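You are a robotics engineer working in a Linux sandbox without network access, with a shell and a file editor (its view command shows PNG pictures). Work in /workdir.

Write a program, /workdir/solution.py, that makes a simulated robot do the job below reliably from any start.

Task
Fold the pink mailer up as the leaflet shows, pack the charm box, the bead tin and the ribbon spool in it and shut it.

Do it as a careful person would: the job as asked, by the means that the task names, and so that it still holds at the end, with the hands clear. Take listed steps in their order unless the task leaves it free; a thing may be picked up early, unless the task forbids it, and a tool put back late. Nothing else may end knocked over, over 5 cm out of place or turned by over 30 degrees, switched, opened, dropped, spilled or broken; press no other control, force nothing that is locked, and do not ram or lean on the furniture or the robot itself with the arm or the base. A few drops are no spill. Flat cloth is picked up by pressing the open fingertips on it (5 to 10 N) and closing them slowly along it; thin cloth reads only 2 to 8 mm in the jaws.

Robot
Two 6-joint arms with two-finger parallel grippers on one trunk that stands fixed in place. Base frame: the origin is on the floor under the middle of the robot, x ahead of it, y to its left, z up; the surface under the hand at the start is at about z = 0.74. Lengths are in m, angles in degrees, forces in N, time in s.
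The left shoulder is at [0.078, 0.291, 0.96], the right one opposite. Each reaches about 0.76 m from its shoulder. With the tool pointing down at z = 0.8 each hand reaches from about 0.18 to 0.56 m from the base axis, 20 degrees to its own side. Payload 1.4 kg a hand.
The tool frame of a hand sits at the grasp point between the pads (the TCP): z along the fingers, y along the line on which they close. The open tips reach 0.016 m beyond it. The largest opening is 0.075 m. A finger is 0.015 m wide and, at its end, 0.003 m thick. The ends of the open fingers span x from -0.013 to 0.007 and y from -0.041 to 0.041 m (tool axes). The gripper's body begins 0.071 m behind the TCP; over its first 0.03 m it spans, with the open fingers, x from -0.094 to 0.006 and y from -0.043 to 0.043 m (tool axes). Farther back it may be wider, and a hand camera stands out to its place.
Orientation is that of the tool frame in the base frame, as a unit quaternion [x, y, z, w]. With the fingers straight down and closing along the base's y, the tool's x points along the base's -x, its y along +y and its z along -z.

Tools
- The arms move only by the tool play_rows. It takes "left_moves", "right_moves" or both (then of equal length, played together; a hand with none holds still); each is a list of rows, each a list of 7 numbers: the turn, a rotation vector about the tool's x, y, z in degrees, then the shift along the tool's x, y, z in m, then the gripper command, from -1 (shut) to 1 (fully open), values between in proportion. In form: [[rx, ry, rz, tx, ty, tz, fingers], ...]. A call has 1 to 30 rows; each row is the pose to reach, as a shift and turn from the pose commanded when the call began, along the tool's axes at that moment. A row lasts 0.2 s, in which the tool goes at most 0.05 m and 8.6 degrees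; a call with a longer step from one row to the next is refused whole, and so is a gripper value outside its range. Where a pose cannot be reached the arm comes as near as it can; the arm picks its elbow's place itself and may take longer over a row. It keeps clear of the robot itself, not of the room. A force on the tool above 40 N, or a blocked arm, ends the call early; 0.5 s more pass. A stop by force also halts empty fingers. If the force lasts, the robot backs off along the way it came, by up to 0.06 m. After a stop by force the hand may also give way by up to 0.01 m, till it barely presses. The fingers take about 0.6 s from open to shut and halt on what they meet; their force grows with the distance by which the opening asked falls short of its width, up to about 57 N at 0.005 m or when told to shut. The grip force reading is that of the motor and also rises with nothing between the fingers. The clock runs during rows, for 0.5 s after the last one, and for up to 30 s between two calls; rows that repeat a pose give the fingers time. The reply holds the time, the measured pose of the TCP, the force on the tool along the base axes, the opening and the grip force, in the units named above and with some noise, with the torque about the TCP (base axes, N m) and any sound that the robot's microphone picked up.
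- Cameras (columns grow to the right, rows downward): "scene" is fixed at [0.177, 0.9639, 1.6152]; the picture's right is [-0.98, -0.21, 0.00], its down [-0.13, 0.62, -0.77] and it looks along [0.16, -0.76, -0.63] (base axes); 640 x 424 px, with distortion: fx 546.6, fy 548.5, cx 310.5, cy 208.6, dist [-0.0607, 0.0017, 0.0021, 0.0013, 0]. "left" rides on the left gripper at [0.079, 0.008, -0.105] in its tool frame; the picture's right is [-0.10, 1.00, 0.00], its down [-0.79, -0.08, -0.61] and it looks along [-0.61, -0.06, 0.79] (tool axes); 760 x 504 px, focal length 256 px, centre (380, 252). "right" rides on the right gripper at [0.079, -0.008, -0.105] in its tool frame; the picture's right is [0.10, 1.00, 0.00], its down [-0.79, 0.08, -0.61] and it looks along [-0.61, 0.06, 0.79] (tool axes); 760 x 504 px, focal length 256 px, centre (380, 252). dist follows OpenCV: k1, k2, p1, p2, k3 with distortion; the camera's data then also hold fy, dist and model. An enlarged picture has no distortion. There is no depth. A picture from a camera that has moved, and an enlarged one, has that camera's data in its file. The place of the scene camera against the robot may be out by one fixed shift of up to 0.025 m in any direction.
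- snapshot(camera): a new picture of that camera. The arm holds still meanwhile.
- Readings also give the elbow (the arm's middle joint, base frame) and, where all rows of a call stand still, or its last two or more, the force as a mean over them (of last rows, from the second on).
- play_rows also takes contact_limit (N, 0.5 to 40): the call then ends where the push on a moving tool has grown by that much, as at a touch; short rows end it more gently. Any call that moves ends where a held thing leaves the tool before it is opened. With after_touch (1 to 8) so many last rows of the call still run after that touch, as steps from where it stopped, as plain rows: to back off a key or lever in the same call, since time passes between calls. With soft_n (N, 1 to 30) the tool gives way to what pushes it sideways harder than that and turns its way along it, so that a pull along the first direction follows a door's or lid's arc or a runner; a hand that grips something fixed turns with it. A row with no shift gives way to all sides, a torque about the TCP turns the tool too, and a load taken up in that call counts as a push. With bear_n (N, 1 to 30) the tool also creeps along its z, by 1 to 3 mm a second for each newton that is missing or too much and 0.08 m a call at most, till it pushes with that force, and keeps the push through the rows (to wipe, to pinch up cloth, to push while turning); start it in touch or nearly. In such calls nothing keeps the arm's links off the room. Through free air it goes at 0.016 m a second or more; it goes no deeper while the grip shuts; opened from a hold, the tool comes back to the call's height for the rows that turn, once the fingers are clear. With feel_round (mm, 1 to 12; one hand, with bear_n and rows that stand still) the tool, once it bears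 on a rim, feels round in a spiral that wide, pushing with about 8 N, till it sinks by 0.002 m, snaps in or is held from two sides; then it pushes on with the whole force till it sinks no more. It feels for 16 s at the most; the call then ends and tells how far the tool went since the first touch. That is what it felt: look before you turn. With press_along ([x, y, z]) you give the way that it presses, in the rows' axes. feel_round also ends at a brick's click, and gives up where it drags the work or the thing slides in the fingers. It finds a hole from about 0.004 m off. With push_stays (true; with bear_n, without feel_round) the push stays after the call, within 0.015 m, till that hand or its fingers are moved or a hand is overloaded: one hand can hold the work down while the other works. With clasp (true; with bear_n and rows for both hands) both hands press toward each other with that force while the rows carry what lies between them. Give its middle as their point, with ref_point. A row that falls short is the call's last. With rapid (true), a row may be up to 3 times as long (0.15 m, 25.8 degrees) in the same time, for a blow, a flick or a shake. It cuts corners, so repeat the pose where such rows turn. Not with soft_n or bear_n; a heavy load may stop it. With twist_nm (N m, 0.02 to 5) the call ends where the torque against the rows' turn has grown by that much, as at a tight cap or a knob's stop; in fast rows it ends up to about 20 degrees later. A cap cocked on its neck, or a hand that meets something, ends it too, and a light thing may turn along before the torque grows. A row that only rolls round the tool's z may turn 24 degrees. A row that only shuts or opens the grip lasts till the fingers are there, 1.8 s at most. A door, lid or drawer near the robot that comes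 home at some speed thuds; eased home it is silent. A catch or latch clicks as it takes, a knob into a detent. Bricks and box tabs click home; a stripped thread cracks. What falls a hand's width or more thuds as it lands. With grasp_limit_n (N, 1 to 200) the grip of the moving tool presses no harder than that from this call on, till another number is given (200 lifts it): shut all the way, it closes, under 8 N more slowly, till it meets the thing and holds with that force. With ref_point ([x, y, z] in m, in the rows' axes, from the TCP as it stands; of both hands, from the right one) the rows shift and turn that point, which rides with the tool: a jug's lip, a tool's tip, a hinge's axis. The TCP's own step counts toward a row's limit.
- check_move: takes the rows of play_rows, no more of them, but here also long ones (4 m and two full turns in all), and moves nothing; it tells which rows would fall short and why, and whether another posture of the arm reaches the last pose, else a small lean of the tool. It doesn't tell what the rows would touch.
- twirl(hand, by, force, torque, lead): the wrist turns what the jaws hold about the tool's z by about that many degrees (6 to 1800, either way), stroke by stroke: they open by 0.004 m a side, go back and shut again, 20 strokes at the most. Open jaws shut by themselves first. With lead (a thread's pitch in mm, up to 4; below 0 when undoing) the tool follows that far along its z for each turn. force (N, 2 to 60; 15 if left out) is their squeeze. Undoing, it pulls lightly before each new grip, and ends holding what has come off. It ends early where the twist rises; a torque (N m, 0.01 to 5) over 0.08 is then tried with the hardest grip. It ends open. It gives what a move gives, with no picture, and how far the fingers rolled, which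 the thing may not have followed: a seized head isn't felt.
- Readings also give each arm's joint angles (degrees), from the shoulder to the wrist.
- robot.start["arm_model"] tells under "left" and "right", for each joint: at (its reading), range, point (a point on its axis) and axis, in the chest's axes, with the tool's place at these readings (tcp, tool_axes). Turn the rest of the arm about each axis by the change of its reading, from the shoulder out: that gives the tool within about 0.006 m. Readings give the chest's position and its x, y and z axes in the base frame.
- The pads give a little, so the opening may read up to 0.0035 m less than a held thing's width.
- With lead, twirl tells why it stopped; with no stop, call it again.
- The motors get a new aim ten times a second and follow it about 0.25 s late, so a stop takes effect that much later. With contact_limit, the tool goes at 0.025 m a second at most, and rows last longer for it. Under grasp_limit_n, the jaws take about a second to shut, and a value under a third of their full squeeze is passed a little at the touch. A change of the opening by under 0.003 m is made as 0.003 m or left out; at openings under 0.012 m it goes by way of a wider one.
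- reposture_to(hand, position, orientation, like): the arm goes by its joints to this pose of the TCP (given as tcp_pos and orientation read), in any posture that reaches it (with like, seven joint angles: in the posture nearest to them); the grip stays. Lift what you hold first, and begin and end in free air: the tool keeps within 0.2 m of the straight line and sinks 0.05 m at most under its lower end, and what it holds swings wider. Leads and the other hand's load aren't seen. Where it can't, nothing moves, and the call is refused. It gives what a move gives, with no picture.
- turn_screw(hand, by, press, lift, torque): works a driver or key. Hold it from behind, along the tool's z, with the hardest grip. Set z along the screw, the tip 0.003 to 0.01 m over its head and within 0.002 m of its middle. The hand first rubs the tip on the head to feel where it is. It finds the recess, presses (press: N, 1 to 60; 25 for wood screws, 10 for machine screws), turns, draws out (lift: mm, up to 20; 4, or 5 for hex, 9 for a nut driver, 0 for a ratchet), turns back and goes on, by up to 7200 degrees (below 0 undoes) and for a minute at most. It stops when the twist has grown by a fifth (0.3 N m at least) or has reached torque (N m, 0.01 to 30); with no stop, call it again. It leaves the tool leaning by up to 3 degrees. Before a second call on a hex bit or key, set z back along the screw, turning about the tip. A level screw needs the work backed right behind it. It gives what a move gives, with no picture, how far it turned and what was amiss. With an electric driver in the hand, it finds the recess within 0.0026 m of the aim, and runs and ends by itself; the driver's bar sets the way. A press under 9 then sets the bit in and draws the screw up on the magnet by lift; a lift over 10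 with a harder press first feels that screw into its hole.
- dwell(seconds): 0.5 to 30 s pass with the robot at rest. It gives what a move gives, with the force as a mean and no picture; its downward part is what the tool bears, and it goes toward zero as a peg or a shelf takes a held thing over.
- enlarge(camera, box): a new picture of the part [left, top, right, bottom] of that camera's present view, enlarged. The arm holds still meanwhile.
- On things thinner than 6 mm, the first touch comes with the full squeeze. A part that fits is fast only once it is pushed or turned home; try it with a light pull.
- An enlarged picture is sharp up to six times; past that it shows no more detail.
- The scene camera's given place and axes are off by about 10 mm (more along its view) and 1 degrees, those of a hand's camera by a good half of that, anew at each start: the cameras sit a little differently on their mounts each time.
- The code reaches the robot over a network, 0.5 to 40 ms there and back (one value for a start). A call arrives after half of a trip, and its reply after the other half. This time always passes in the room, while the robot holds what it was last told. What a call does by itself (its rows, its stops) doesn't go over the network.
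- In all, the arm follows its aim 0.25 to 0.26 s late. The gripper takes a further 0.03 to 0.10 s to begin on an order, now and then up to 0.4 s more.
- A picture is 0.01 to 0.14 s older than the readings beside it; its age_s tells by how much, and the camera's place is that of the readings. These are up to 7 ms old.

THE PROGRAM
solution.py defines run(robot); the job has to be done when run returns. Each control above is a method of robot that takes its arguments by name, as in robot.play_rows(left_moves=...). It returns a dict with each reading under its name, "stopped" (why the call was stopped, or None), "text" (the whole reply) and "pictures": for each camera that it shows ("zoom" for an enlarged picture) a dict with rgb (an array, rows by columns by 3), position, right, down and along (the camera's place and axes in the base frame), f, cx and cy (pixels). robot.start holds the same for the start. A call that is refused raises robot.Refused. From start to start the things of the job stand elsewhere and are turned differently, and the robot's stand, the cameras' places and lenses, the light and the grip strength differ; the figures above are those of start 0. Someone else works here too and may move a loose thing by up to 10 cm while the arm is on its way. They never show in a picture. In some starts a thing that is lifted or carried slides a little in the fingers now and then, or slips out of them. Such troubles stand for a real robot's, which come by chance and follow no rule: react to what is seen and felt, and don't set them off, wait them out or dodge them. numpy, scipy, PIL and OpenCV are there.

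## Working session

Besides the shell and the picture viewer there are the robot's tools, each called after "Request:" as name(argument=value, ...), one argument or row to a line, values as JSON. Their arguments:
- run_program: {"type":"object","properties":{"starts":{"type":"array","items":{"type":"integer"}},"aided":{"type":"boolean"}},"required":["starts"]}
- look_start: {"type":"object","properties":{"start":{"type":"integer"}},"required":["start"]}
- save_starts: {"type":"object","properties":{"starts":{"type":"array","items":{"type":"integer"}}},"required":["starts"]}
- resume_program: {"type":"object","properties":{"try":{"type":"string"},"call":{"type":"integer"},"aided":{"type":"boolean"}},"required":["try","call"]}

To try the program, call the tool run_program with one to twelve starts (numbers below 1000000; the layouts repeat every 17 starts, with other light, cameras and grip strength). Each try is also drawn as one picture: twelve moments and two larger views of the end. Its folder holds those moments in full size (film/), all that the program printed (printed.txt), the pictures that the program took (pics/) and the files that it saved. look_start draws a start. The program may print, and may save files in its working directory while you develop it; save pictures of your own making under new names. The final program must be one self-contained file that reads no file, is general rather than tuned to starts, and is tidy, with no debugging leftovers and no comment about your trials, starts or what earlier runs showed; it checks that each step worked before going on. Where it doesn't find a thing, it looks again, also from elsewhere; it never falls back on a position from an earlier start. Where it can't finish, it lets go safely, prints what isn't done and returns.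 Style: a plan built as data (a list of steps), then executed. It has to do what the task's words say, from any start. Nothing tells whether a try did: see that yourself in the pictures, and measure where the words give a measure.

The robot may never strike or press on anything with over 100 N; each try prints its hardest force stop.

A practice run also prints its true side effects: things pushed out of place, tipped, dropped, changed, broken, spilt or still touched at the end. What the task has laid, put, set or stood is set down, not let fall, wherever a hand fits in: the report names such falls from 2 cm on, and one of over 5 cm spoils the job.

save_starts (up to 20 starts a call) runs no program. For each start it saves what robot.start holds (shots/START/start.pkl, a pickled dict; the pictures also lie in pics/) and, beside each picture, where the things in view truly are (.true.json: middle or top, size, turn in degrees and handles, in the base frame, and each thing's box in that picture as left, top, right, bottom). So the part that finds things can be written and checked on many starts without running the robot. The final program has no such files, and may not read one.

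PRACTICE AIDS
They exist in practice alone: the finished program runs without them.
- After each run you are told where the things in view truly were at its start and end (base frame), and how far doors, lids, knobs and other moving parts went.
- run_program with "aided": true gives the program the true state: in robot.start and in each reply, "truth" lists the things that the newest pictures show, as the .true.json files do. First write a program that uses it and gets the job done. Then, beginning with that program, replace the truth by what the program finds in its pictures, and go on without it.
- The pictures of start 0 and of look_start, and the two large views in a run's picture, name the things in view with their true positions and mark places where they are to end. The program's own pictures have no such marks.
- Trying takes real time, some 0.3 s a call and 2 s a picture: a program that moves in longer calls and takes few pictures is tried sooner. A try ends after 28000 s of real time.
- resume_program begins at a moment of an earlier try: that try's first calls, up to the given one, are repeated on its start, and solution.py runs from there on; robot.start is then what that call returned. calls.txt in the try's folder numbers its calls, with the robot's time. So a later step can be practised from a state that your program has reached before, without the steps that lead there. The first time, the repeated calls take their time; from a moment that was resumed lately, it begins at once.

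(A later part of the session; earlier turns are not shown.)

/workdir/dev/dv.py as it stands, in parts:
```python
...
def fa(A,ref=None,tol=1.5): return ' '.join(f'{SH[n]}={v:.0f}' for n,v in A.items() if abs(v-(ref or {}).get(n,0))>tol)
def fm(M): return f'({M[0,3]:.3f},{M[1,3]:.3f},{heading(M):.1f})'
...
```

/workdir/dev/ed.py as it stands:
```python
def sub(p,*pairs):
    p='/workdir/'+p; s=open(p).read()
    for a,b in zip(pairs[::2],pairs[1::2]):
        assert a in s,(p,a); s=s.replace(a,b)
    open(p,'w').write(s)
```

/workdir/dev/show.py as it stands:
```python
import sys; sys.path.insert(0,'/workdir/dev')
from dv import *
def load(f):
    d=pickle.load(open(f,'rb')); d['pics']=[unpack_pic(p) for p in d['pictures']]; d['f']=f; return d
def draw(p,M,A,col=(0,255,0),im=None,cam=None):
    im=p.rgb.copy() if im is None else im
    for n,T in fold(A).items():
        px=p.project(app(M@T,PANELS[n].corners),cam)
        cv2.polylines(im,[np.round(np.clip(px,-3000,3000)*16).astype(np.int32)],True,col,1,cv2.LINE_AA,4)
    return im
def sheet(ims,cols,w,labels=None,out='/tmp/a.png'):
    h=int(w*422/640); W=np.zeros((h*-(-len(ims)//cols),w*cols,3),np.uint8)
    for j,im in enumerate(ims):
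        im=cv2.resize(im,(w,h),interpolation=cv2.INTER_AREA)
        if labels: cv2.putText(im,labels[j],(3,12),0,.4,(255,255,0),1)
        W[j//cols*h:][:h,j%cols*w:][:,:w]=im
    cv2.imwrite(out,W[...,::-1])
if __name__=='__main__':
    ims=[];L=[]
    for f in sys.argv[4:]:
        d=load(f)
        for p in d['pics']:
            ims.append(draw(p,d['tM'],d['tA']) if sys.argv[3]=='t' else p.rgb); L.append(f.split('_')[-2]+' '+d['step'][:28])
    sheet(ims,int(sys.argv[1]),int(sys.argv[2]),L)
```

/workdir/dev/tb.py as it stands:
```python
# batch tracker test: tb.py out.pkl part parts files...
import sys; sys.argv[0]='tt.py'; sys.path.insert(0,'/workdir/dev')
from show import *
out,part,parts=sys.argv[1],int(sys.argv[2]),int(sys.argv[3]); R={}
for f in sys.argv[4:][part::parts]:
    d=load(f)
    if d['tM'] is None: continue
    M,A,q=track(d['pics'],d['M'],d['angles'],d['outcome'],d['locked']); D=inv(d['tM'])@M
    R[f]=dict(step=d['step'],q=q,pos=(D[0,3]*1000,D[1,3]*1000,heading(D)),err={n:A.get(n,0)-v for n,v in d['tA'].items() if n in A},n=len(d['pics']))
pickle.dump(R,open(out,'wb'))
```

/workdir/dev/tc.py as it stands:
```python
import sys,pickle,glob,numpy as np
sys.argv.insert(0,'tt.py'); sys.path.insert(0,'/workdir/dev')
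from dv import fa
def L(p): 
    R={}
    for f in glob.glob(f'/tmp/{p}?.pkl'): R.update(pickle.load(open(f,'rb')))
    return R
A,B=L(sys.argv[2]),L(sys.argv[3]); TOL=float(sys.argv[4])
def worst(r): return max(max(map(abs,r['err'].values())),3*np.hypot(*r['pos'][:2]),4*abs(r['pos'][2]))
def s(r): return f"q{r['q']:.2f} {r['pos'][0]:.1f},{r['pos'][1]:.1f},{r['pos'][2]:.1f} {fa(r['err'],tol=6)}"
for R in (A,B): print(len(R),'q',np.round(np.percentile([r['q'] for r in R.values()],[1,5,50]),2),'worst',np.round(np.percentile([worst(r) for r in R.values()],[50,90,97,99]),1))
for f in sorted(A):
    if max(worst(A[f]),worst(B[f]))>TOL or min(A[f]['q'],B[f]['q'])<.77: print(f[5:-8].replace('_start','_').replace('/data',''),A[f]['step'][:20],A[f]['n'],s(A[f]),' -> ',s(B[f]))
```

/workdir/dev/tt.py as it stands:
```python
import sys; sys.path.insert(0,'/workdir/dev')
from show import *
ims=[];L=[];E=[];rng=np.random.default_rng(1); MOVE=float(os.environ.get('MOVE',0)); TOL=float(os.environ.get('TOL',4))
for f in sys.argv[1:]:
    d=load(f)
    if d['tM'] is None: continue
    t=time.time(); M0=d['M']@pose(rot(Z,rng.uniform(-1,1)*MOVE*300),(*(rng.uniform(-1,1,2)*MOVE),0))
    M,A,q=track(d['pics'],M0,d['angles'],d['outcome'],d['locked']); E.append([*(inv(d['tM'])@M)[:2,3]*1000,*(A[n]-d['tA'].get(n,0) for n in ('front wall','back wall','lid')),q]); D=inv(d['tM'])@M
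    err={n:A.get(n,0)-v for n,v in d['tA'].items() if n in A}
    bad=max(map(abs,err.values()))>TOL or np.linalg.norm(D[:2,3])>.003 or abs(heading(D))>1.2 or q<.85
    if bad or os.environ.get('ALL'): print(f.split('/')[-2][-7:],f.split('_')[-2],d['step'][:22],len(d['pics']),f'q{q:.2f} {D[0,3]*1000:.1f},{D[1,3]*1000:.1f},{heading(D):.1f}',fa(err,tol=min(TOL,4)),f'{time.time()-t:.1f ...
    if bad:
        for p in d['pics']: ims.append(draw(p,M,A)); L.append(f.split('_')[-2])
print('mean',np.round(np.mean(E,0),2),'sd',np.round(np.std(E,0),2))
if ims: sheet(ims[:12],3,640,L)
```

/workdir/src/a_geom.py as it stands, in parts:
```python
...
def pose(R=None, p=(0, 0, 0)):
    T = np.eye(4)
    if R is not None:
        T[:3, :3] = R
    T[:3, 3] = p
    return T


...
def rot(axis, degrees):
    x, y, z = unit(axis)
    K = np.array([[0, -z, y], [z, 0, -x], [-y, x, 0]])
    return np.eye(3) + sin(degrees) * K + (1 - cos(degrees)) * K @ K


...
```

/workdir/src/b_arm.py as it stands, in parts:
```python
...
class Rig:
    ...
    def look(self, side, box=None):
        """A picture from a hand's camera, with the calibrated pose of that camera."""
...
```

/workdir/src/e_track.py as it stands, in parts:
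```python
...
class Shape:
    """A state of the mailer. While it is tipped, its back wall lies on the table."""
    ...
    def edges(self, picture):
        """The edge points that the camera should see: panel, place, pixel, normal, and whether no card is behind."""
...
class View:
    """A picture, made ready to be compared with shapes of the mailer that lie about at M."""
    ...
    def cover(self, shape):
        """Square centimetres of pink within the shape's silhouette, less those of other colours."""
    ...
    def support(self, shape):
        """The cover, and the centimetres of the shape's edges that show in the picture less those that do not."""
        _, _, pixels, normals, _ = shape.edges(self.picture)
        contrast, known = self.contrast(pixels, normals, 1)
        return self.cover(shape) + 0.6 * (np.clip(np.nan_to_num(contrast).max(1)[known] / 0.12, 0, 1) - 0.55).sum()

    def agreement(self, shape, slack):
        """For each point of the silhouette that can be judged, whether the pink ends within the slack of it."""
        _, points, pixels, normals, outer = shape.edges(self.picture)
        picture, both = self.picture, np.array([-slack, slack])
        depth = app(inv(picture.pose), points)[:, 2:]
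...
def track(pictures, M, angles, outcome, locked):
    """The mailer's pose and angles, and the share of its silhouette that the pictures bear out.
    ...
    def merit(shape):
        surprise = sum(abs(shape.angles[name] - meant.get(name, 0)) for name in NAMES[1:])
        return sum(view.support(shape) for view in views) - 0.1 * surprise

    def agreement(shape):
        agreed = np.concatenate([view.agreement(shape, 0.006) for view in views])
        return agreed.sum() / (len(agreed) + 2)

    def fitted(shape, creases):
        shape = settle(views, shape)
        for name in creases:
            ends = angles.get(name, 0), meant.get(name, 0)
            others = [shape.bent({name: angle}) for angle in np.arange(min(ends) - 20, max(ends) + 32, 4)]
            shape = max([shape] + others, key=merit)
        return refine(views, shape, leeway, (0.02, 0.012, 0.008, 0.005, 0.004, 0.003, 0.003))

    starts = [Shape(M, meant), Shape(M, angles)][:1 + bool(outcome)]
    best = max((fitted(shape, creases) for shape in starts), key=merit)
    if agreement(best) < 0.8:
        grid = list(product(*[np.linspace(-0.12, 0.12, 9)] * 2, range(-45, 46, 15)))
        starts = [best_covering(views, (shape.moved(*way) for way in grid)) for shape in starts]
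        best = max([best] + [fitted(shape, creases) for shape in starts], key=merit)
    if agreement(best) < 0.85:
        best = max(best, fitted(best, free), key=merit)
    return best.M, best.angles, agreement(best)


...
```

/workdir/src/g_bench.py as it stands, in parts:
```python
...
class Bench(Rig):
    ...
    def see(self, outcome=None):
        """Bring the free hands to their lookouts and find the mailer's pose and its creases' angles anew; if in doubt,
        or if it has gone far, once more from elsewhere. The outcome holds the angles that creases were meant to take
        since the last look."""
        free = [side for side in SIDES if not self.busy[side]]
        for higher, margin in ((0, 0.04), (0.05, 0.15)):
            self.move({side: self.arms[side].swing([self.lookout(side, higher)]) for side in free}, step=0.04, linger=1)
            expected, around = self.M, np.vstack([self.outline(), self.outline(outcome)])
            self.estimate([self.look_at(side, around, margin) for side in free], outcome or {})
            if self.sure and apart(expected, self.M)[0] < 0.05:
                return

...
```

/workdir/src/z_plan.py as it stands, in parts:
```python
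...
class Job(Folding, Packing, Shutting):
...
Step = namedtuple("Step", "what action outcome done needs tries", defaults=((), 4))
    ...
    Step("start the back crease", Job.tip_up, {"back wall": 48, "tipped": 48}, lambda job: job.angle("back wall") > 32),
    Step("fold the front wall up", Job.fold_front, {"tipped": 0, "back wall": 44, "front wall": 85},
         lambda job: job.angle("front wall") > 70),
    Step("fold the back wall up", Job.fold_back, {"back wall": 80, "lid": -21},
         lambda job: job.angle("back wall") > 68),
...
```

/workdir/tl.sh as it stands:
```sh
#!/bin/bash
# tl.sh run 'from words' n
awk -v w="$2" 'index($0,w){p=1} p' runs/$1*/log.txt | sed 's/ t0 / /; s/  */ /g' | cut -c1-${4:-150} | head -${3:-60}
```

View /tmp/a.png

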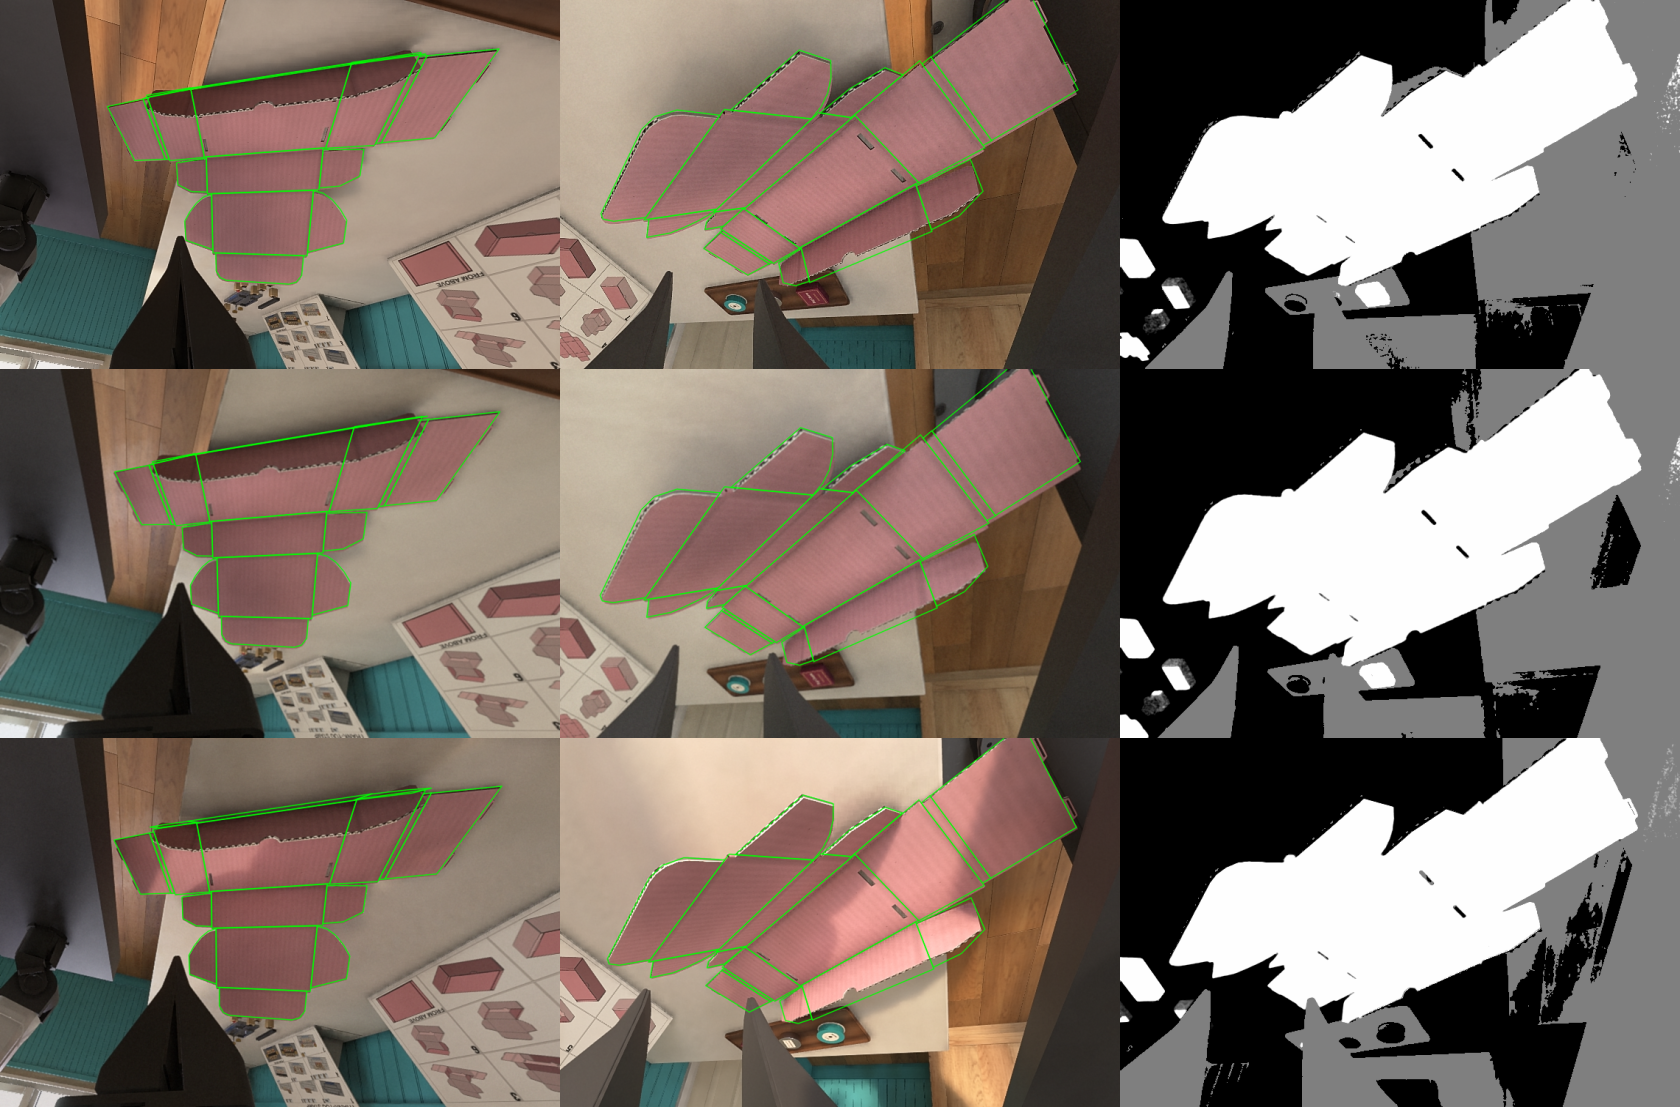

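```bash
cd /workdir; export OMP_NUM_THREADS=1; python3 - <<'P'
import sys; sys.path.insert(0,'dev')
from ed import sub
sub('src/e_track.py','''        """The cover, and the centimetres of the shape's edges that show in the picture less those that do not."""
        _, _, pixels, normals, _ = shape.edges(self.picture)
        contrast, known = self.contrast(pixels, normals, 1)
        return self.cover(shape) + 0.6 * (np.clip(np.nan_to_num(contrast).max(1)[known] / 0.12, 0, 1) - 0.55).sum()
''','''        """The cover, and the centimetres of the shape's edges that show in the picture less those that do not.
        Those of a panel that is seen edge-on count for less, as they fall on each other."""
        panels, points, pixels, normals, _ = shape.edges(self.picture)
        contrast, known = self.contrast(pixels, normals, 1)
        sights = points - self.picture.pose[:3, 3]
        facing = np.abs((shape.poses[panels, :3, 2] * sights).sum(1)) / np.linalg.norm(sights, axis=1)
        shown = np.clip(np.nan_to_num(contrast).max(1) / 0.12, 0, 1) - 0.55
        return self.cover(shape) + 0.6 * (shown * np.clip(facing / 0.2, 0.1, 1))[known].sum()
''')
P
cat > /tmp/v.py <<'P'
import sys; sys.argv[0]='tt.py'; sys.path.insert(0,'/workdir/dev')
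from show import *
rng=np.random.default_rng(0); part=int(sys.argv[1]); E=[]
for f in (sorted(glob.glob('/workdir/runs/09[0-9]_*/data_0[12]*_box.pkl'))+sorted(glob.glob('/workdir/runs/102_*/data_0[12]*_box.pkl')))[part::2]:
    d=pickle.load(open(f,'rb'))
    if not d['step'].startswith('fold the front') or 'pictures' not in d or 'outcome' not in d: continue
    d=load(f); o=[]
    for k in range(4):
        M0=d['M']@pose(rot(Z,rng.uniform(-1,1)*1.5*(k>0)),(*(rng.uniform(-1,1,2)*.004*(k>0)),0))
        out=dict(d['outcome'])
        if os.environ.get('EARS'): out.update({'left front ear':-9,'right front ear':-9})
        M,A,q=track(d['pics'],M0,d['angles'],out,d['locked']); o.append((round(float(A['front wall']-d['tA']['front wall'])),round(float(q),2))); E.append(o[-1][0])
    if max(abs(e) for e,_ in o)>4: print(f[14:],o)
print(len(E),np.mean(np.abs(E)>8),np.median(np.abs(E)))
P
python3 /tmp/v.py 0 & python3 /tmp/v.py 1; wait; echo EARS; EARS=1 python3 /tmp/v.py 0 & EARS=1 python3 /tmp/v.py 1; wait
```

```text
093_start19/data_0222_box.pkl [(7, 0.93), (7, 0.93), (7, 0.92), (5, 0.93)]
100 0.0 1.0
099_start55/data_0226_box.pkl [(-6, 0.96), (-6, 0.95), (-6, 0.96), (-6, 0.96)]
112 0.0 1.0
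EARS
093_start19/data_0222_box.pkl [(5, 0.93), (6, 0.95), (7, 0.93), (7, 0.94)]
100 0.0 0.0
099_start55/data_0226_box.pkl [(-5, 0.96), (-5, 0.95), (-5, 0.95), (-5, 0.96)]
112 0.0 0.0
```

```bash
cd /workdir; export OMP_NUM_THREADS=1; python3 - <<'P'
import sys; sys.path.insert(0,'dev')
from ed import sub
sub('src/e_track.py','''    def fitted(shape, creases):
''','''    def fitted(shape, creases, less=20, more=32):
''','np.arange(min(ends) - 20, max(ends) + 32, 4)','np.arange(min(ends) - less, max(ends) + more, 4)',
'''    if agreement(best) < 0.85:
        best = max(best, fitted(best, free), key=merit)
''','''    if agreement(best) < 0.89:
        best = max(best, fitted(best, free, 44, 44), key=merit)
''')
sub('src/z_plan.py','''    Step("fold the front wall up", Job.fold_front, {"tipped": 0, "back wall": 44, "front wall": 85},
''','''    Step("fold the front wall up", Job.fold_front,
         {"tipped": 0, "back wall": 44, "front wall": 85, "left front ear": -9, "right front ear": -9},
''')
sub('src/g_bench.py','''        for higher, margin in ((0, 0.04), (0.05, 0.15)):
''','''        for number, margin in enumerate((0.04, 0.15), self.attempt - 1):
            higher = 0.05 * (number % 2)
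''','''        or if it has gone far, once more from elsewhere. The outcome holds the angles that creases were meant to take
        since the last look."""''','''        or if it has gone far, once more from elsewhere. Each new try at a step also looks from another height.
        The outcome holds the angles that creases were meant to take since the last look."""''')
P
(python3 dev/tb.py /tmp/new0.pkl 0 2 runs/102_*/data_*_box.pkl runs/099_*/data_*_box.pkl & python3 dev/tb.py /tmp/new1.pkl 1 2 runs/102_*/data_*_box.pkl runs/099_*/data_*_box.pkl & wait); python3 dev/tc.py old new 14.5
```

```text
836 q [0.83 0.88 0.96] worst [6.2 11.3 13.9 17.6]
836 q [0.83 0.89 0.96] worst [6.2 11.2 13.9 14.7]
099_34_0281 fold the right ears  1 q0.88 -0.4,1.3,0.4   ->  q0.88 -0.3,1.0,0.5 LFE=-20
099_38_0795 fold the lid's wings 1 q0.98 0.1,-4.9,0.1   ->  q0.98 0.1,-4.9,0.1 
099_54_0838 tuck the flap in 1 q0.86 -3.1,3.8,0.3 LIW=12 LWT=-12  ->  q0.85 -3.0,3.8,0.3 LIW=12 LWT=-12
099_54_0908 tuck the flap in 2 q0.99 -2.0,2.1,0.4 LIW=14 LWT=-13 TF=21  ->  q0.99 -2.1,2.1,0.3 LIW=14 LWT=-13
099_55_0211 fold the front wall  2 q0.92 2.7,-2.4,0.2 FW=-25 RFE=12 LFE=10  ->  q0.95 2.6,-2.5,0.2 RFE=10 LFE=9
099_55_0265 fold the back wall u 2 q0.95 1.8,-1.9,0.0 FW=-7 RFE=7  ->  q0.91 1.8,-1.8,0.1 FW=-7 RFE=7 BW=-16 LID=24
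099_55_0394 stand both walls upr 1 q0.99 -0.3,-4.8,0.0   ->  q0.99 -0.3,-4.8,0.0 
099_55_0509 roll the left side w 1 q0.96 -0.8,-4.9,0.3   ->  q0.96 -0.8,-4.9,0.3 
099_55_0812 fold the lid's wings 1 q0.95 0.5,-6.3,0.1 TF=-7  ->  q0.95 0.5,-6.3,0.1 TF=-7
102_105_0974 tuck the flap in 2 q0.99 -1.0,1.7,0.5 LIW=13 LWT=-13 TF=10  ->  q0.98 -1.1,1.7,0.4 LID=15 LIW=13 LWT=-13 TF=-7
102_113_0933 tuck the flap in 2 q0.99 -0.7,1.3,0.2 LWT=-13 LIW=14 LID=29 TF=-39  ->  q0.98 -1.2,1.7,0.3 LWT=-13 LIW=14 TF=-6
102_120_0339 fold the right ears  1 q0.87 0.1,0.6,0.3   ->  q0.87 -0.1,1.0,0.3 LFE=-24
102_120_0685 pack the charm box 1 q0.96 -1.0,-4.8,-0.1   ->  q0.96 -1.0,-4.8,-0.1 
102_123_0211 fold the front wall  2 q0.88 1.2,-2.2,0.2 FW=38 RFE=9 LFE=13  ->  q0.95 0.8,-1.8,0.0 RFE=6 LFE=10
102_123_0215 fold the back wall u 2 q0.86 1.2,-2.1,-0.0 FW=39 RFE=8 LFE=14  ->  q0.95 0.7,-1.4,-0.2 
102_123_0219 fold the back wall u 2 q0.87 1.1,-1.8,-0.1 FW=39 RFE=7 LFE=14  ->  q0.90 0.8,-1.2,-0.2 
102_123_0223 fold the back wall u 2 q0.88 1.3,-2.2,-0.1 FW=39 RFE=7 LFE=14  ->  q0.87 1.3,-2.2,-0.1 FW=39 RFE=7 LFE=14
102_123_0227 fold the back wall u 2 q0.86 1.1,-1.7,0.0 FW=39 RFE=7 LFE=13  ->  q0.95 0.6,-1.2,-0.1 
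```

```bash
cd /workdir; export OMP_NUM_THREADS=1; cat > /tmp/v.py <<'P'
import sys; sys.path.insert(0,'/workdir/dev')
from show import *
ims=[]
for f in sys.argv[1:]:
    r,n=f.rsplit('_',1); r=r.replace('_','_start')
    d=load(f'/workdir/runs/{r}/data_{n}_box.pkl')
    M,A,q=track(d['pics'],d['M'],d['angles'],d['outcome'],d['locked'])
    print(f,fm(d['M']),fa(d['angles'],tol=4),d['outcome'],fm(d['tM']),fa(d['tA'],tol=4),'|',fa(A,tol=4))
    ims+= [draw(p,M,A) for p in d['pics']]
    views=[View(p,d['M']) for p in d['pics']]
    for s in (Shape(M,A),Shape(d['tM'],d['tA']),Shape(M,d['tA'])):
        print([ (round(float(v.support(s)),1),round(float(v.cover(s)),1),round(float(v.agreement(s,.006).mean()),2)) for v in views])
sheet(ims,3,560)
P
python3 /tmp/v.py 099_55_0265 099_34_0281 102_120_0339 102_105_0974
```

```text
099_55_0265 (0.402,-0.176,-71.3) FW=68 BW=44 LFE=-8 {'back wall': 80, 'lid': -21} (0.401,-0.177,-71.7) FW=71 RFE=-10 LFE=-10 BW=80 RBE=-5 LID=-20 LBE=-5 | FW=64 BW=64 LID=4 TF=-4 LFE=-8 RLW=4
[(807.8, 754.5, 0.94), (662.8, 624.5, 0.89)]
[(723.9, 733.7, 0.81), (663.3, 625.8, 0.88)]
[(759.1, 743.2, 0.94), (638.6, 619.0, 0.93)]
099_34_0281 (0.371,-0.191,-8.9) FW=83 BW=69 LID=-20 LFE=-10 LBE=-7 RFE=-10 RBE=-7 {} (0.372,-0.192,-8.8) BW=71 LBE=-8 FW=83 LFE=-10 LID=-23 RBE=-8 RFE=-10 | FW=83 BW=70 LID=-21 LFE=-30 LBE=-8 RFE=-11 RBE=-5
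[(882.5, 809.6, 0.9)]
[(871.4, 803.9, 0.88)]
[(875.3, 807.7, 0.9)]
102_120_0339 (0.373,-0.201,-8.5) FW=83 BW=71 LID=-17 LFE=-9 RFE=-9 RBE=98 {} (0.373,-0.202,-8.7) FW=84 LFE=-9 RFE=-9 BW=63 RBE=98 LID=-21 | FW=84 BW=62 LID=-20 LFE=-33 RFE=-10 RBE=100
[(860.9, 793.5, 0.88)]
[(852.4, 789.7, 0.88)]
[(857.0, 794.0, 0.88)]
102_105_0974 (0.466,-0.086,-10.4) FW=90 BW=90 LID=31 TF=-7 LFE=90 LBE=90 LOW=90 LWT=81 LIW=99 LLW=87 RFE=90 RBE=90 ROW=90 RWT=81 RIW=99 RLW=84 {'lid': 90, 'tuck flap': 89} (0.462,-0.087,-9.8) BW=91 ROW=90 FW=89 RBE=90 RWT=81 RFE=90 LOW=90 LBE=90 RIW=98 LID=88 LFE=90 LIW=86 LWT=94 RLW=89 TF=92 LLW=89 | FW=90 BW=90 LID=103 TF=85 LFE=90 LBE=90 LOW=90 LWT=81 LIW=99 LLW=87 RFE=90 RBE=90 ROW=90 RWT=81 RIW=99 RLW=84
[(307.8, 206.4, 0.98), (260.6, 208.1, 1.0)]
[(306.9, 206.4, 0.98), (257.4, 204.6, 1.0)]
[(298.8, 206.4, 0.98), (273.5, 209.3, 1.0)]
```

View /tmp/a.png

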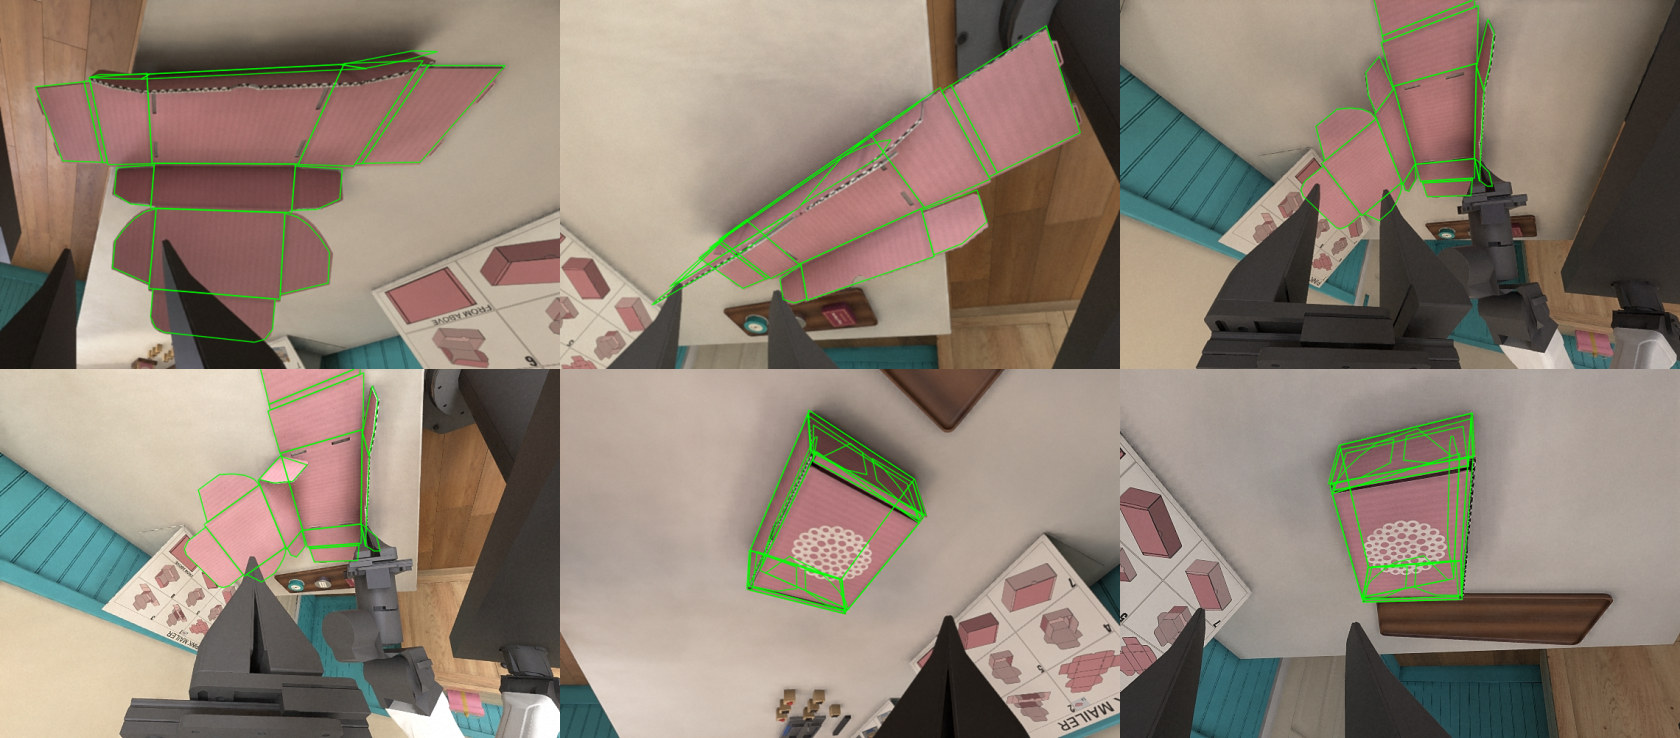

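```bash
cd /workdir; export OMP_NUM_THREADS=1; python3 - <<'P'
import sys; sys.path.insert(0,'dev')
from ed import sub
sub('src/e_track.py','''        Those of a panel that is seen edge-on count for less, as they fall on each other."""
        panels, points, pixels, normals, _ = shape.edges(self.picture)
        contrast, known = self.contrast(pixels, normals, 1)
        sights = points - self.picture.pose[:3, 3]
        facing = np.abs((shape.poses[panels, :3, 2] * sights).sum(1)) / np.linalg.norm(sights, axis=1)
        shown = np.clip(np.nan_to_num(contrast).max(1) / 0.12, 0, 1) - 0.55
        return self.cover(shape) + 0.6 * (shown * np.clip(facing / 0.2, 0.1, 1))[known].sum()
''','''        Edges that fall on each other in the picture count once."""
        _, _, pixels, normals, _ = shape.edges(self.picture)
        contrast, known = self.contrast(pixels, normals, 1)
        shown = np.clip(np.nan_to_num(contrast).max(1) / 0.12, 0, 1) - 0.55
        across, along = (np.abs(way @ pixels.T - (way * pixels).sum(1, keepdims=True))
                         for way in (normals, normals[:, ::-1] * (-1, 1)))
        crowd = (np.clip(1.6 - across / 3, 0, 1) * np.clip(1 - along / (0.005 * self.scale), 0, 1)).sum(1)
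        return self.cover(shape) + 0.6 * (shown / crowd)[known].sum()
''','''        best = max(best, fitted(best, free, 44, 44), key=merit)
''','''        other = fitted(best, free, 44, 44)
        best = other if merit(other) > merit(best) and agreement(other) > agreement(best) + 0.02 else best
''')
P
(python3 dev/tb.py /tmp/new0.pkl 0 2 runs/102_*/data_*_box.pkl runs/099_*/data_*_box.pkl & python3 dev/tb.py /tmp/new1.pkl 1 2 runs/102_*/data_*_box.pkl runs/099_*/data_*_box.pkl & wait); python3 dev/tc.py old new 14.5
```

```text
836 q [0.83 0.88 0.96] worst [6.2 11.3 13.9 17.6]
836 q [0.83 0.89 0.96] worst [6.2 11.1 13.8 14.3]
099_38_0795 fold the lid's wings 1 q0.98 0.1,-4.9,0.1   ->  q0.98 0.1,-4.9,0.1 
099_54_0838 tuck the flap in 1 q0.86 -3.1,3.8,0.3 LIW=12 LWT=-12  ->  q0.86 -3.1,3.8,0.3 LIW=12 LWT=-12
099_54_0908 tuck the flap in 2 q0.99 -2.0,2.1,0.4 LIW=14 LWT=-13 TF=21  ->  q0.99 -2.1,2.1,0.3 LIW=14 LWT=-13
099_55_0211 fold the front wall  2 q0.92 2.7,-2.4,0.2 FW=-25 RFE=12 LFE=10  ->  q0.95 2.5,-2.3,0.2 RFE=10 LFE=9
099_55_0394 stand both walls upr 1 q0.99 -0.3,-4.8,0.0   ->  q0.99 -0.3,-4.8,0.0 
099_55_0509 roll the left side w 1 q0.96 -0.8,-4.9,0.3   ->  q0.96 -0.8,-4.9,0.3 
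099_55_0812 fold the lid's wings 1 q0.95 0.5,-6.3,0.1 TF=-7  ->  q0.95 0.5,-6.3,0.1 TF=-7
102_113_0933 tuck the flap in 2 q0.99 -0.7,1.3,0.2 LWT=-13 LIW=14 LID=29 TF=-39  ->  q0.98 -1.2,1.7,0.4 LWT=-13 LIW=14
102_120_0685 pack the charm box 1 q0.96 -1.0,-4.8,-0.1   ->  q0.96 -1.0,-4.8,-0.1 
102_123_0211 fold the front wall  2 q0.88 1.2,-2.2,0.2 FW=38 RFE=9 LFE=13  ->  q0.95 0.8,-1.8,0.0 RFE=6 LFE=10
102_123_0215 fold the back wall u 2 q0.86 1.2,-2.1,-0.0 FW=39 RFE=8 LFE=14  ->  q0.94 0.7,-1.4,-0.2 
102_123_0219 fold the back wall u 2 q0.87 1.1,-1.8,-0.1 FW=39 RFE=7 LFE=14  ->  q0.87 1.3,-1.9,-0.0 FW=39 RFE=7 LFE=14
102_123_0223 fold the back wall u 2 q0.88 1.3,-2.2,-0.1 FW=39 RFE=7 LFE=14  ->  q0.90 1.1,-2.0,-0.1 FW=37 RFE=7 LFE=-10
102_123_0227 fold the back wall u 2 q0.86 1.1,-1.7,0.0 FW=39 RFE=7 LFE=13  ->  q0.94 0.6,-1.2,-0.1 
```

```bash
cd /workdir; export OMP_NUM_THREADS=1; cat > /tmp/v2.py <<'P'
import sys; sys.argv[0]='tt.py'; sys.path.insert(0,'/workdir/dev')
from show import *
rng=np.random.default_rng(0); part=int(sys.argv[1]); E=[]
for f in (sorted(glob.glob('/workdir/runs/09[0-9]_*/data_0[12]*_box.pkl'))+sorted(glob.glob('/workdir/runs/102_*/data_0[12]*_box.pkl')))[part::2]:
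    d=pickle.load(open(f,'rb'))
    if not d['step'].startswith(('fold the front','fold the back')) or 'pictures' not in d or not d.get('outcome') or d['angles'].get('front wall',0)>110: continue
    d=load(f); o=[]
    for k in range(3):
        M0=d['M']@pose(rot(Z,rng.uniform(-1,1)*1.5*(k>0)),(*(rng.uniform(-1,1,2)*.004*(k>0)),0))
        out=dict(d['outcome'])
        if 'front wall' in out: out.update({'left front ear':-9,'right front ear':-9})
        M,A,q=track(d['pics'],M0,d['angles'],out,d['locked']); o.append((*(round(float(A[n]-d['tA'][n])) for n in ('front wall','back wall','lid')),round(float(q),2))); E.append(max(map(abs,o[-1][:3])))
    if max(E[-3:])>5: print(f[14:],d['step'],o)
print(len(E),np.mean(np.abs(E)>8),np.median(np.abs(E)))
P
python3 /tmp/v2.py 0 & python3 /tmp/v2.py 1; wait
```

```text
093_start18/data_0293_box.pkl fold the back wall up [(0, -3, 5, 0.95), (0, -3, 4, 0.95), (-7, -2, 4, 0.92)]
093_start25/data_0293_box.pkl fold the back wall up [(0, -6, 9, 0.95), (0, -6, 9, 0.95), (0, -6, 9, 0.95)]
099_start49/data_0250_box.pkl fold the back wall up [(1, -4, 6, 0.88), (1, -4, 6, 0.88), (1, -4, 6, 0.88)]
099_start52/data_0265_box.pkl fold the back wall up [(-4, -5, 7, 0.96), (1, -3, 5, 0.9), (1, -3, 6, 0.9)]
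099_start55/data_0265_box.pkl fold the back wall up [(-7, 0, 1, 0.95), (-7, -3, 6, 0.95), (-7, 0, 1, 0.95)]
102_start113/data_0265_box.pkl fold the back wall up [(-5, -1, 3, 0.94), (-4, -1, 2, 0.94), (-6, -2, 3, 0.88)]
102_start122/data_0262_box.pkl fold the back wall up [(-7, 0, 1, 0.94), (-7, 0, 1, 0.94), (-7, 0, 1, 0.92)]
156 0.019230769230769232 1.0
093_start19/data_0222_box.pkl fold the front wall up [(7, -2, 0, 0.93), (7, -2, 0, 0.94), (4, -2, 0, 0.93)]
093_start21/data_0255_box.pkl fold the back wall up [(-8, -4, 8, 0.89), (-8, -4, 8, 0.89), (-8, -3, 7, 0.82)]
093_start22/data_0285_box.pkl fold the back wall up [(1, -4, 6, 0.94), (0, 0, 2, 0.93), (0, 0, 2, 0.93)]
094_start26/data_0297_box.pkl fold the back wall up [(0, -4, 6, 0.92), (0, -4, 6, 0.92), (0, -4, 6, 0.92)]
096_start48/data_0293_box.pkl fold the back wall up [(-7, -1, 3, 0.96), (-7, -1, 3, 0.96), (-7, -1, 3, 0.95)]
099_start38/data_0250_box.pkl fold the back wall up [(-7, -3, 6, 0.92), (-7, -4, 7, 0.92), (-7, -3, 5, 0.92)]
099_start56/data_0250_box.pkl fold the back wall up [(0, -3, 4, 0.92), (1, -4, 7, 0.9), (0, -3, 4, 0.92)]
099_start59/data_0265_box.pkl fold the back wall up [(1, -8, 11, 0.94), (1, -8, 11, 0.93), (1, -8, 11, 0.94)]
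102_start103/data_0265_box.pkl fold the back wall up [(0, -3, 5, 0.95), (-7, -4, 6, 0.96), (0, -3, 5, 0.95)]
102_start109/data_0250_box.pkl fold the back wall up [(-7, 0, 2, 0.96), (-7, -1, 3, 0.97), (-7, -1, 3, 0.97)]
102_start111/data_0281_box.pkl fold the back wall up [(0, -4, 7, 0.92), (0, -5, 7, 0.92), (0, -4, 7, 0.92)]
102_start115/data_0250_box.pkl fold the back wall up [(0, -6, 8, 0.94), (0, -6, 8, 0.94), (0, -7, 10, 0.95)]
102_start120/data_0296_box.pkl fold the back wall up [(0, -4, 6, 0.92), (1, -5, 7, 0.89), (1, -5, 7, 0.94)]
156 0.02564102564102564 1.0
```

```bash
cd /workdir; for r in 102_start115 102_start119 102_start103 102_start107; do echo $r; ./tl.sh $r '== pack the ribbon' 40 130 | awk '/== bring/{exit} {print}' | tail -n +6; done
```

```text
102_start115
 ribbon spool q0.98 (0.421,0.198,-1.8) true tilt 0 inbox [40 250 4] err [1 1 0]
717 take:142 l[41 252 35] e[2 -1 1] f[-0.1 -0.3 0.8] w75.0 |2,1,0 
719 take:142 l[42 253 33] e[2 -2 3] f[-0.8 -0.3 2.4] w75.0 |2,1,0 
721 take:143 l[43 253 9] e[1 -2 2] f[-0.5 -0.3 1.7] w75.0 |2,1,0 
723 take:144 l[42 254 7] e[2 -2 4] f[-1.1 -0.3 3.3] w49.2 |2,1,0 
726 take:149 l[42 253 38] e[1 -1 3] f[-0.9 -0.4 2.3] w49.2 |2,1,0 
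728 bear:155 l[-23 232 83] e[2 0 2] f[-0 -0 0.3] w49.2 |2,1,0 
731 bear:155 l[1 -31 86] e[-2 -2 2] f[-0.3 0.1 0.7] w49.2 |2,1,-0 
734 put_in:167 l[-1 -44 34] e[0 -3 1] f[-0.1 -0.2 0.2] w49.2 |2,1,-0 
736 put_in:168 l[-1 -46 20] e[0 -1 -6] f[0.5 -0.7 -1.7] w49.2 |2,1,-0 
738 put_in:169 l[-1 -46 19] e[0 5 -5] f[0 0.4 -0.3] w49.2 |2,1,-0 
740 put_in:169 l[-1 -43 19] e[0 7 -6] f[0.3 0.4 -1.3] w49.2 |2,1,-0 
742 set_down:179 l[-1 -43 18] e[-1 7 -8] f[0.4 0.2 -2.5] w49.2 |2,1,-0 
744 set_down:180 l[0 -42 19] e[-1 0 -1] f[-0 0.2 -0.3] w49.2 |2,1,-0 
746 set_down:181 l[-1 -41 17] e[1 -2 1] f[-0.1 0.4 0.1] w56.3 |2,1,-0 
748 set_down:183 l[-5 4 91] e[4 -2 3] f[-0.2 0.3 1.3] w56.3 |2,1,-0 
750 put_in:171 l[-7 -3 120] e[-1 -4 2] f[-0.4 -0.3 1.8] w56.3 |2,1,-0 
 seen (0.328,-0.040,-12.0) LID=-21 q0.97 0s ERR -2.3,-1.1,0.2 
 ribbon spool q0.82 (0.316,-0.084,-102.0) [-3 -46] true tilt 22 inbox [-2 -42 12] err [-3 -4 -9]
 charm box q0.88 (0.336,0.008,-102.0) [-2 48] true tilt 0 inbox [-1 49 3] err [-3 -1 0]
 bead tin q0.94 (0.327,-0.037,-102.0) [-1 3] true tilt 0 inbox [-1 2 4] err [-2 -0 -1]
 seen (0.328,-0.039,-11.9) LID=-22 q0.96 0s ERR -2.0,-0.8,0.3 
102_start119
 ribbon spool q0.97 (0.454,0.227,-2.3) true tilt 0 inbox [62 286 4] err [-0 -1 0]
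691 take:142 l[62 286 37] e[2 0 -1] f[0.8 -0 -1.3] w75.0 |1,2,-0 
693 take:142 l[65 287 37] e[1 0 -1] f[0.6 -0 -0.9] w75.0 |1,2,-0 
695 take:143 l[65 286 12] e[1 0 -1] f[0.5 0.1 -0.8] w75.0 |1,2,-0 
697 take:144 l[64 286 10] e[2 1 1] f[-0.6 0.1 1.2] w60.1 |1,2,-0 
700 take:149 l[63 286 41] e[1 1 0] f[0.1 0.1 0.1] w49.1 |1,2,-0 
702 bear:155 l[-22 267 85] e[1 0 0] f[0.2 -0.3 -0.8] w49.0 |1,2,0 
705 bear:155 l[-1 -31 89] e[0 -2 -1] f[0.2 -0.3 -0.2] w49.0 |1,2,-0 
708 put_in:167 l[-1 -48 35] e[0 -4 0] f[0.1 -0.5 -0.4] w49.0 |1,1,-0 
710 put_in:168 l[1 -50 20] e[-2 -1 -7] f[0.6 -1 -2.3] w49.1 |1,1,-0 
712 put_in:169 l[0 -51 18] e[-2 5 -4] f[-0 0.3 -0.3] w49.0 |1,2,-0 
714 put_in:169 l[0 -46 18] e[-2 5 -4] f[-0.1 0.3 -0.9] w49.0 |1,2,-0 
716 set_down:179 l[0 -46 16] e[-2 5 -6] f[-0.1 0.3 -1.7] w49.0 |1,2,-0 
718 set_down:180 l[1 -45 17] e[-1 0 -1] f[-0.1 0.1 -0] w49.0 |1,2,-0 
720 set_down:181 l[-1 -44 15] e[1 -2 1] f[-0.1 0.1 0.6] w56.0 |1,2,-0 
722 set_down:183 l[-4 -2 93] e[2 -1 2] f[0.2 -0.4 0] w56.0 |1,2,-0 
724 put_in:171 l[-8 -1 133] e[-1 -2 -1] f[0 -0.2 -0.2] w56.0 |1,1,-0 
 seen (0.329,-0.039,-12.5) LID=-21 q0.97 0s ERR -2.2,-1.1,0.1 
 ribbon spool q0.82 (0.319,-0.083,-102.5) [-1 -46] true tilt 21 inbox [-1 -44 12] err [-3 -2 -9]
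 charm box q0.87 (0.338,0.009,-102.5) [-2 48] true tilt 0 inbox [-2 50 3] err [-3 -2 0]
 bead tin q0.93 (0.332,-0.035,-102.5) [2 4] true tilt 0 inbox [3 3 4] err [-3 -0 -1]
 seen (0.330,-0.039,-12.3) LID=-21 q0.97 0s ERR -1.6,-1.5,0.3 
102_start103
 ribbon spool q0.97 (0.551,0.115,-18.5) true tilt 0 inbox [172 261 4] err [-1 -0 0]
726 take:142 l[170 264 37] e[2 -2 -1] f[0.2 -0.1 -0.6] w74.5 |0,2,0 
728 take:142 l[170 264 36] e[4 -4 0] f[-0.1 -0.3 0.8] w74.5 |0,2,0 
730 take:143 l[172 264 12] e[2 -3 -1] f[-0.3 -0.3 0.6] w74.5 |0,2,0 
732 take:144 l[169 264 6] e[5 -4 5] f[-0.3 -0.3 1.8] w56.5 |0,2,0 
735 take:149 l[167 264 37] e[4 -2 4] f[-0.1 -0.5 1.1] w49.0 |0,2,0 
737 bear:155 l[-24 244 84] e[3 -1 1] f[-0.1 -0.1 0.8] w49.0 |0,2,-0 
740 bear:155 l[-5 35 86] e[4 -2 2] f[0.5 -0.2 -0.6] w49.0 |0,2,-0 
743 put_in:167 l[-3 61 35] e[2 1 0] f[0.3 -0.1 -0.7] w49.0 |0,3,-0 
745 put_in:168 l[-4 62 13] e[3 0 1] f[0.3 0 -0.1] w49.0 |0,4,-0 
747 put_in:169 l[-3 60 12] e[2 -4 2] f[0.4 -0.4 0.2] w49.0 |0,4,-1 
749 put_in:169 l[-1 55 13] e[2 -3 1] f[0.3 -0.3 0] w49.0 |0,4,-1 
751 set_down:179 l[2 52 10] e[-1 0 0] f[0 0.1 -0.6] w49.0 |0,4,-1 
753 set_down:180 l[1 52 8] e[1 0 2] f[0.2 -0.1 0] w49.0 |0,4,-1 
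755 set_down:181 l[2 50 9] e[0 1 2] f[-0 0.1 0.2] w56.0 |0,4,-1 
757 set_down:183 l[-4 72 91] e[5 2 4] f[0.4 0.2 0.1] w56.0 |0,4,-1 
759 put_in:171 l[-9 9 139] e[3 -2 2] f[0.4 -0 0.3] w56.0 |0,4,-1 
 seen (0.329,-0.106,-12.3) LID=-22 LLW=-5 q0.96 0s ERR 0.1,-3.8,0.3 LLW=-5
 ribbon spool q0.97 (0.340,-0.057,-102.3) [1 50] true tilt 0 inbox [1 49 3] err [-1 -3 0]
 charm box q0.86 (0.316,-0.149,-99.3) [-3 -45] true tilt 0 inbox [-2 -44 3] err [-2 -4 0]
 bead tin q0.96 (0.328,-0.104,-102.3) [-1 2] true tilt 0 inbox [-1 1 4] err [-2 -3 -1]
 seen (0.328,-0.103,-12.1) LID=-23 LLW=-5 q0.96 0s ERR -1.0,-1.5,0.4 LLW=-5
102_start107
 ribbon spool q0.98 (0.421,0.103,-2.3) true tilt 0 inbox [45 224 4] err [0 -1 0]
715 take:142 l[48 226 35] e[-1 -2 1] f[-0.3 0 1] w75.0 |2,2,-0 
717 take:142 l[47 225 34] e[0 -2 2] f[-0.4 0 1.5] w75.0 |2,2,-0 
719 take:143 l[47 225 10] e[0 -2 1] f[-0.4 0 1.4] w75.0 |2,2,-0 
721 take:144 l[45 225 8] e[2 -2 3] f[-0.6 0.1 2.5] w48.8 |2,2,-0 
724 take:149 l[47 224 40] e[1 0 1] f[-0.1 -0.1 0.4] w48.8 |2,2,-0 
726 bear:155 l[-22 206 84] e[1 -1 1] f[-0.1 0 0.8] w48.8 |2,2,-0 
729 bear:155 l[-2 34 88] e[1 -1 0] f[0.1 0.2 0.4] w48.8 |2,2,-0 
732 put_in:167 l[-1 60 36] e[0 1 -1] f[-0.3 0.2 0.4] w48.8 |2,3,-0 
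734 put_in:168 l[-2 62 13] e[1 -1 1] f[-0.1 0.1 0.8] w48.8 |2,3,-0 
736 put_in:169 l[-1 58 13] e[0 -3 1] f[-0 -0.1 0.4] w48.8 |2,3,-0 
738 put_in:169 l[0 53 14] e[0 -2 -1] f[-0.1 0.1 0.4] w48.8 |2,3,-0 
740 set_down:179 l[0 53 7] e[-1 -1 2] f[-0.1 0.1 0.5] w48.8 |2,3,-0 
742 set_down:180 l[0 52 7] e[0 1 1] f[-0 0 0.2] w48.8 |2,3,-0 
744 set_down:181 l[0 52 7] e[0 1 0] f[-0 -0 0.1] w55.9 |2,3,-0 
746 set_down:183 l[-2 73 94] e[2 1 1] f[-0 0.2 0.6] w55.9 |2,3,-0 
748 put_in:171 l[-11 17 138] e[1 -2 1] f[-0.5 0.6 2.6] w55.9 |2,3,-0 
 seen (0.328,-0.107,-12.4) LID=-20 q0.98 0s ERR 0.4,-3.0,0.0 
 ribbon spool q0.94 (0.337,-0.056,-102.4) [-2 51] true tilt 0 inbox [-2 51 3] err [-1 -3 0]
 charm box q0.85 (0.315,-0.149,-99.4) [-4 -44] true tilt 0 inbox [-4 -45 3] err [-0 -2 0]
 bead tin q0.88 (0.327,-0.103,-102.4) [-2 4] true tilt 0 inbox [-2 2 4] err [0 -1 -1]
 seen (0.327,-0.106,-12.4) LID=-22 q0.98 0s ERR -2.1,-2.0,0.1 
```

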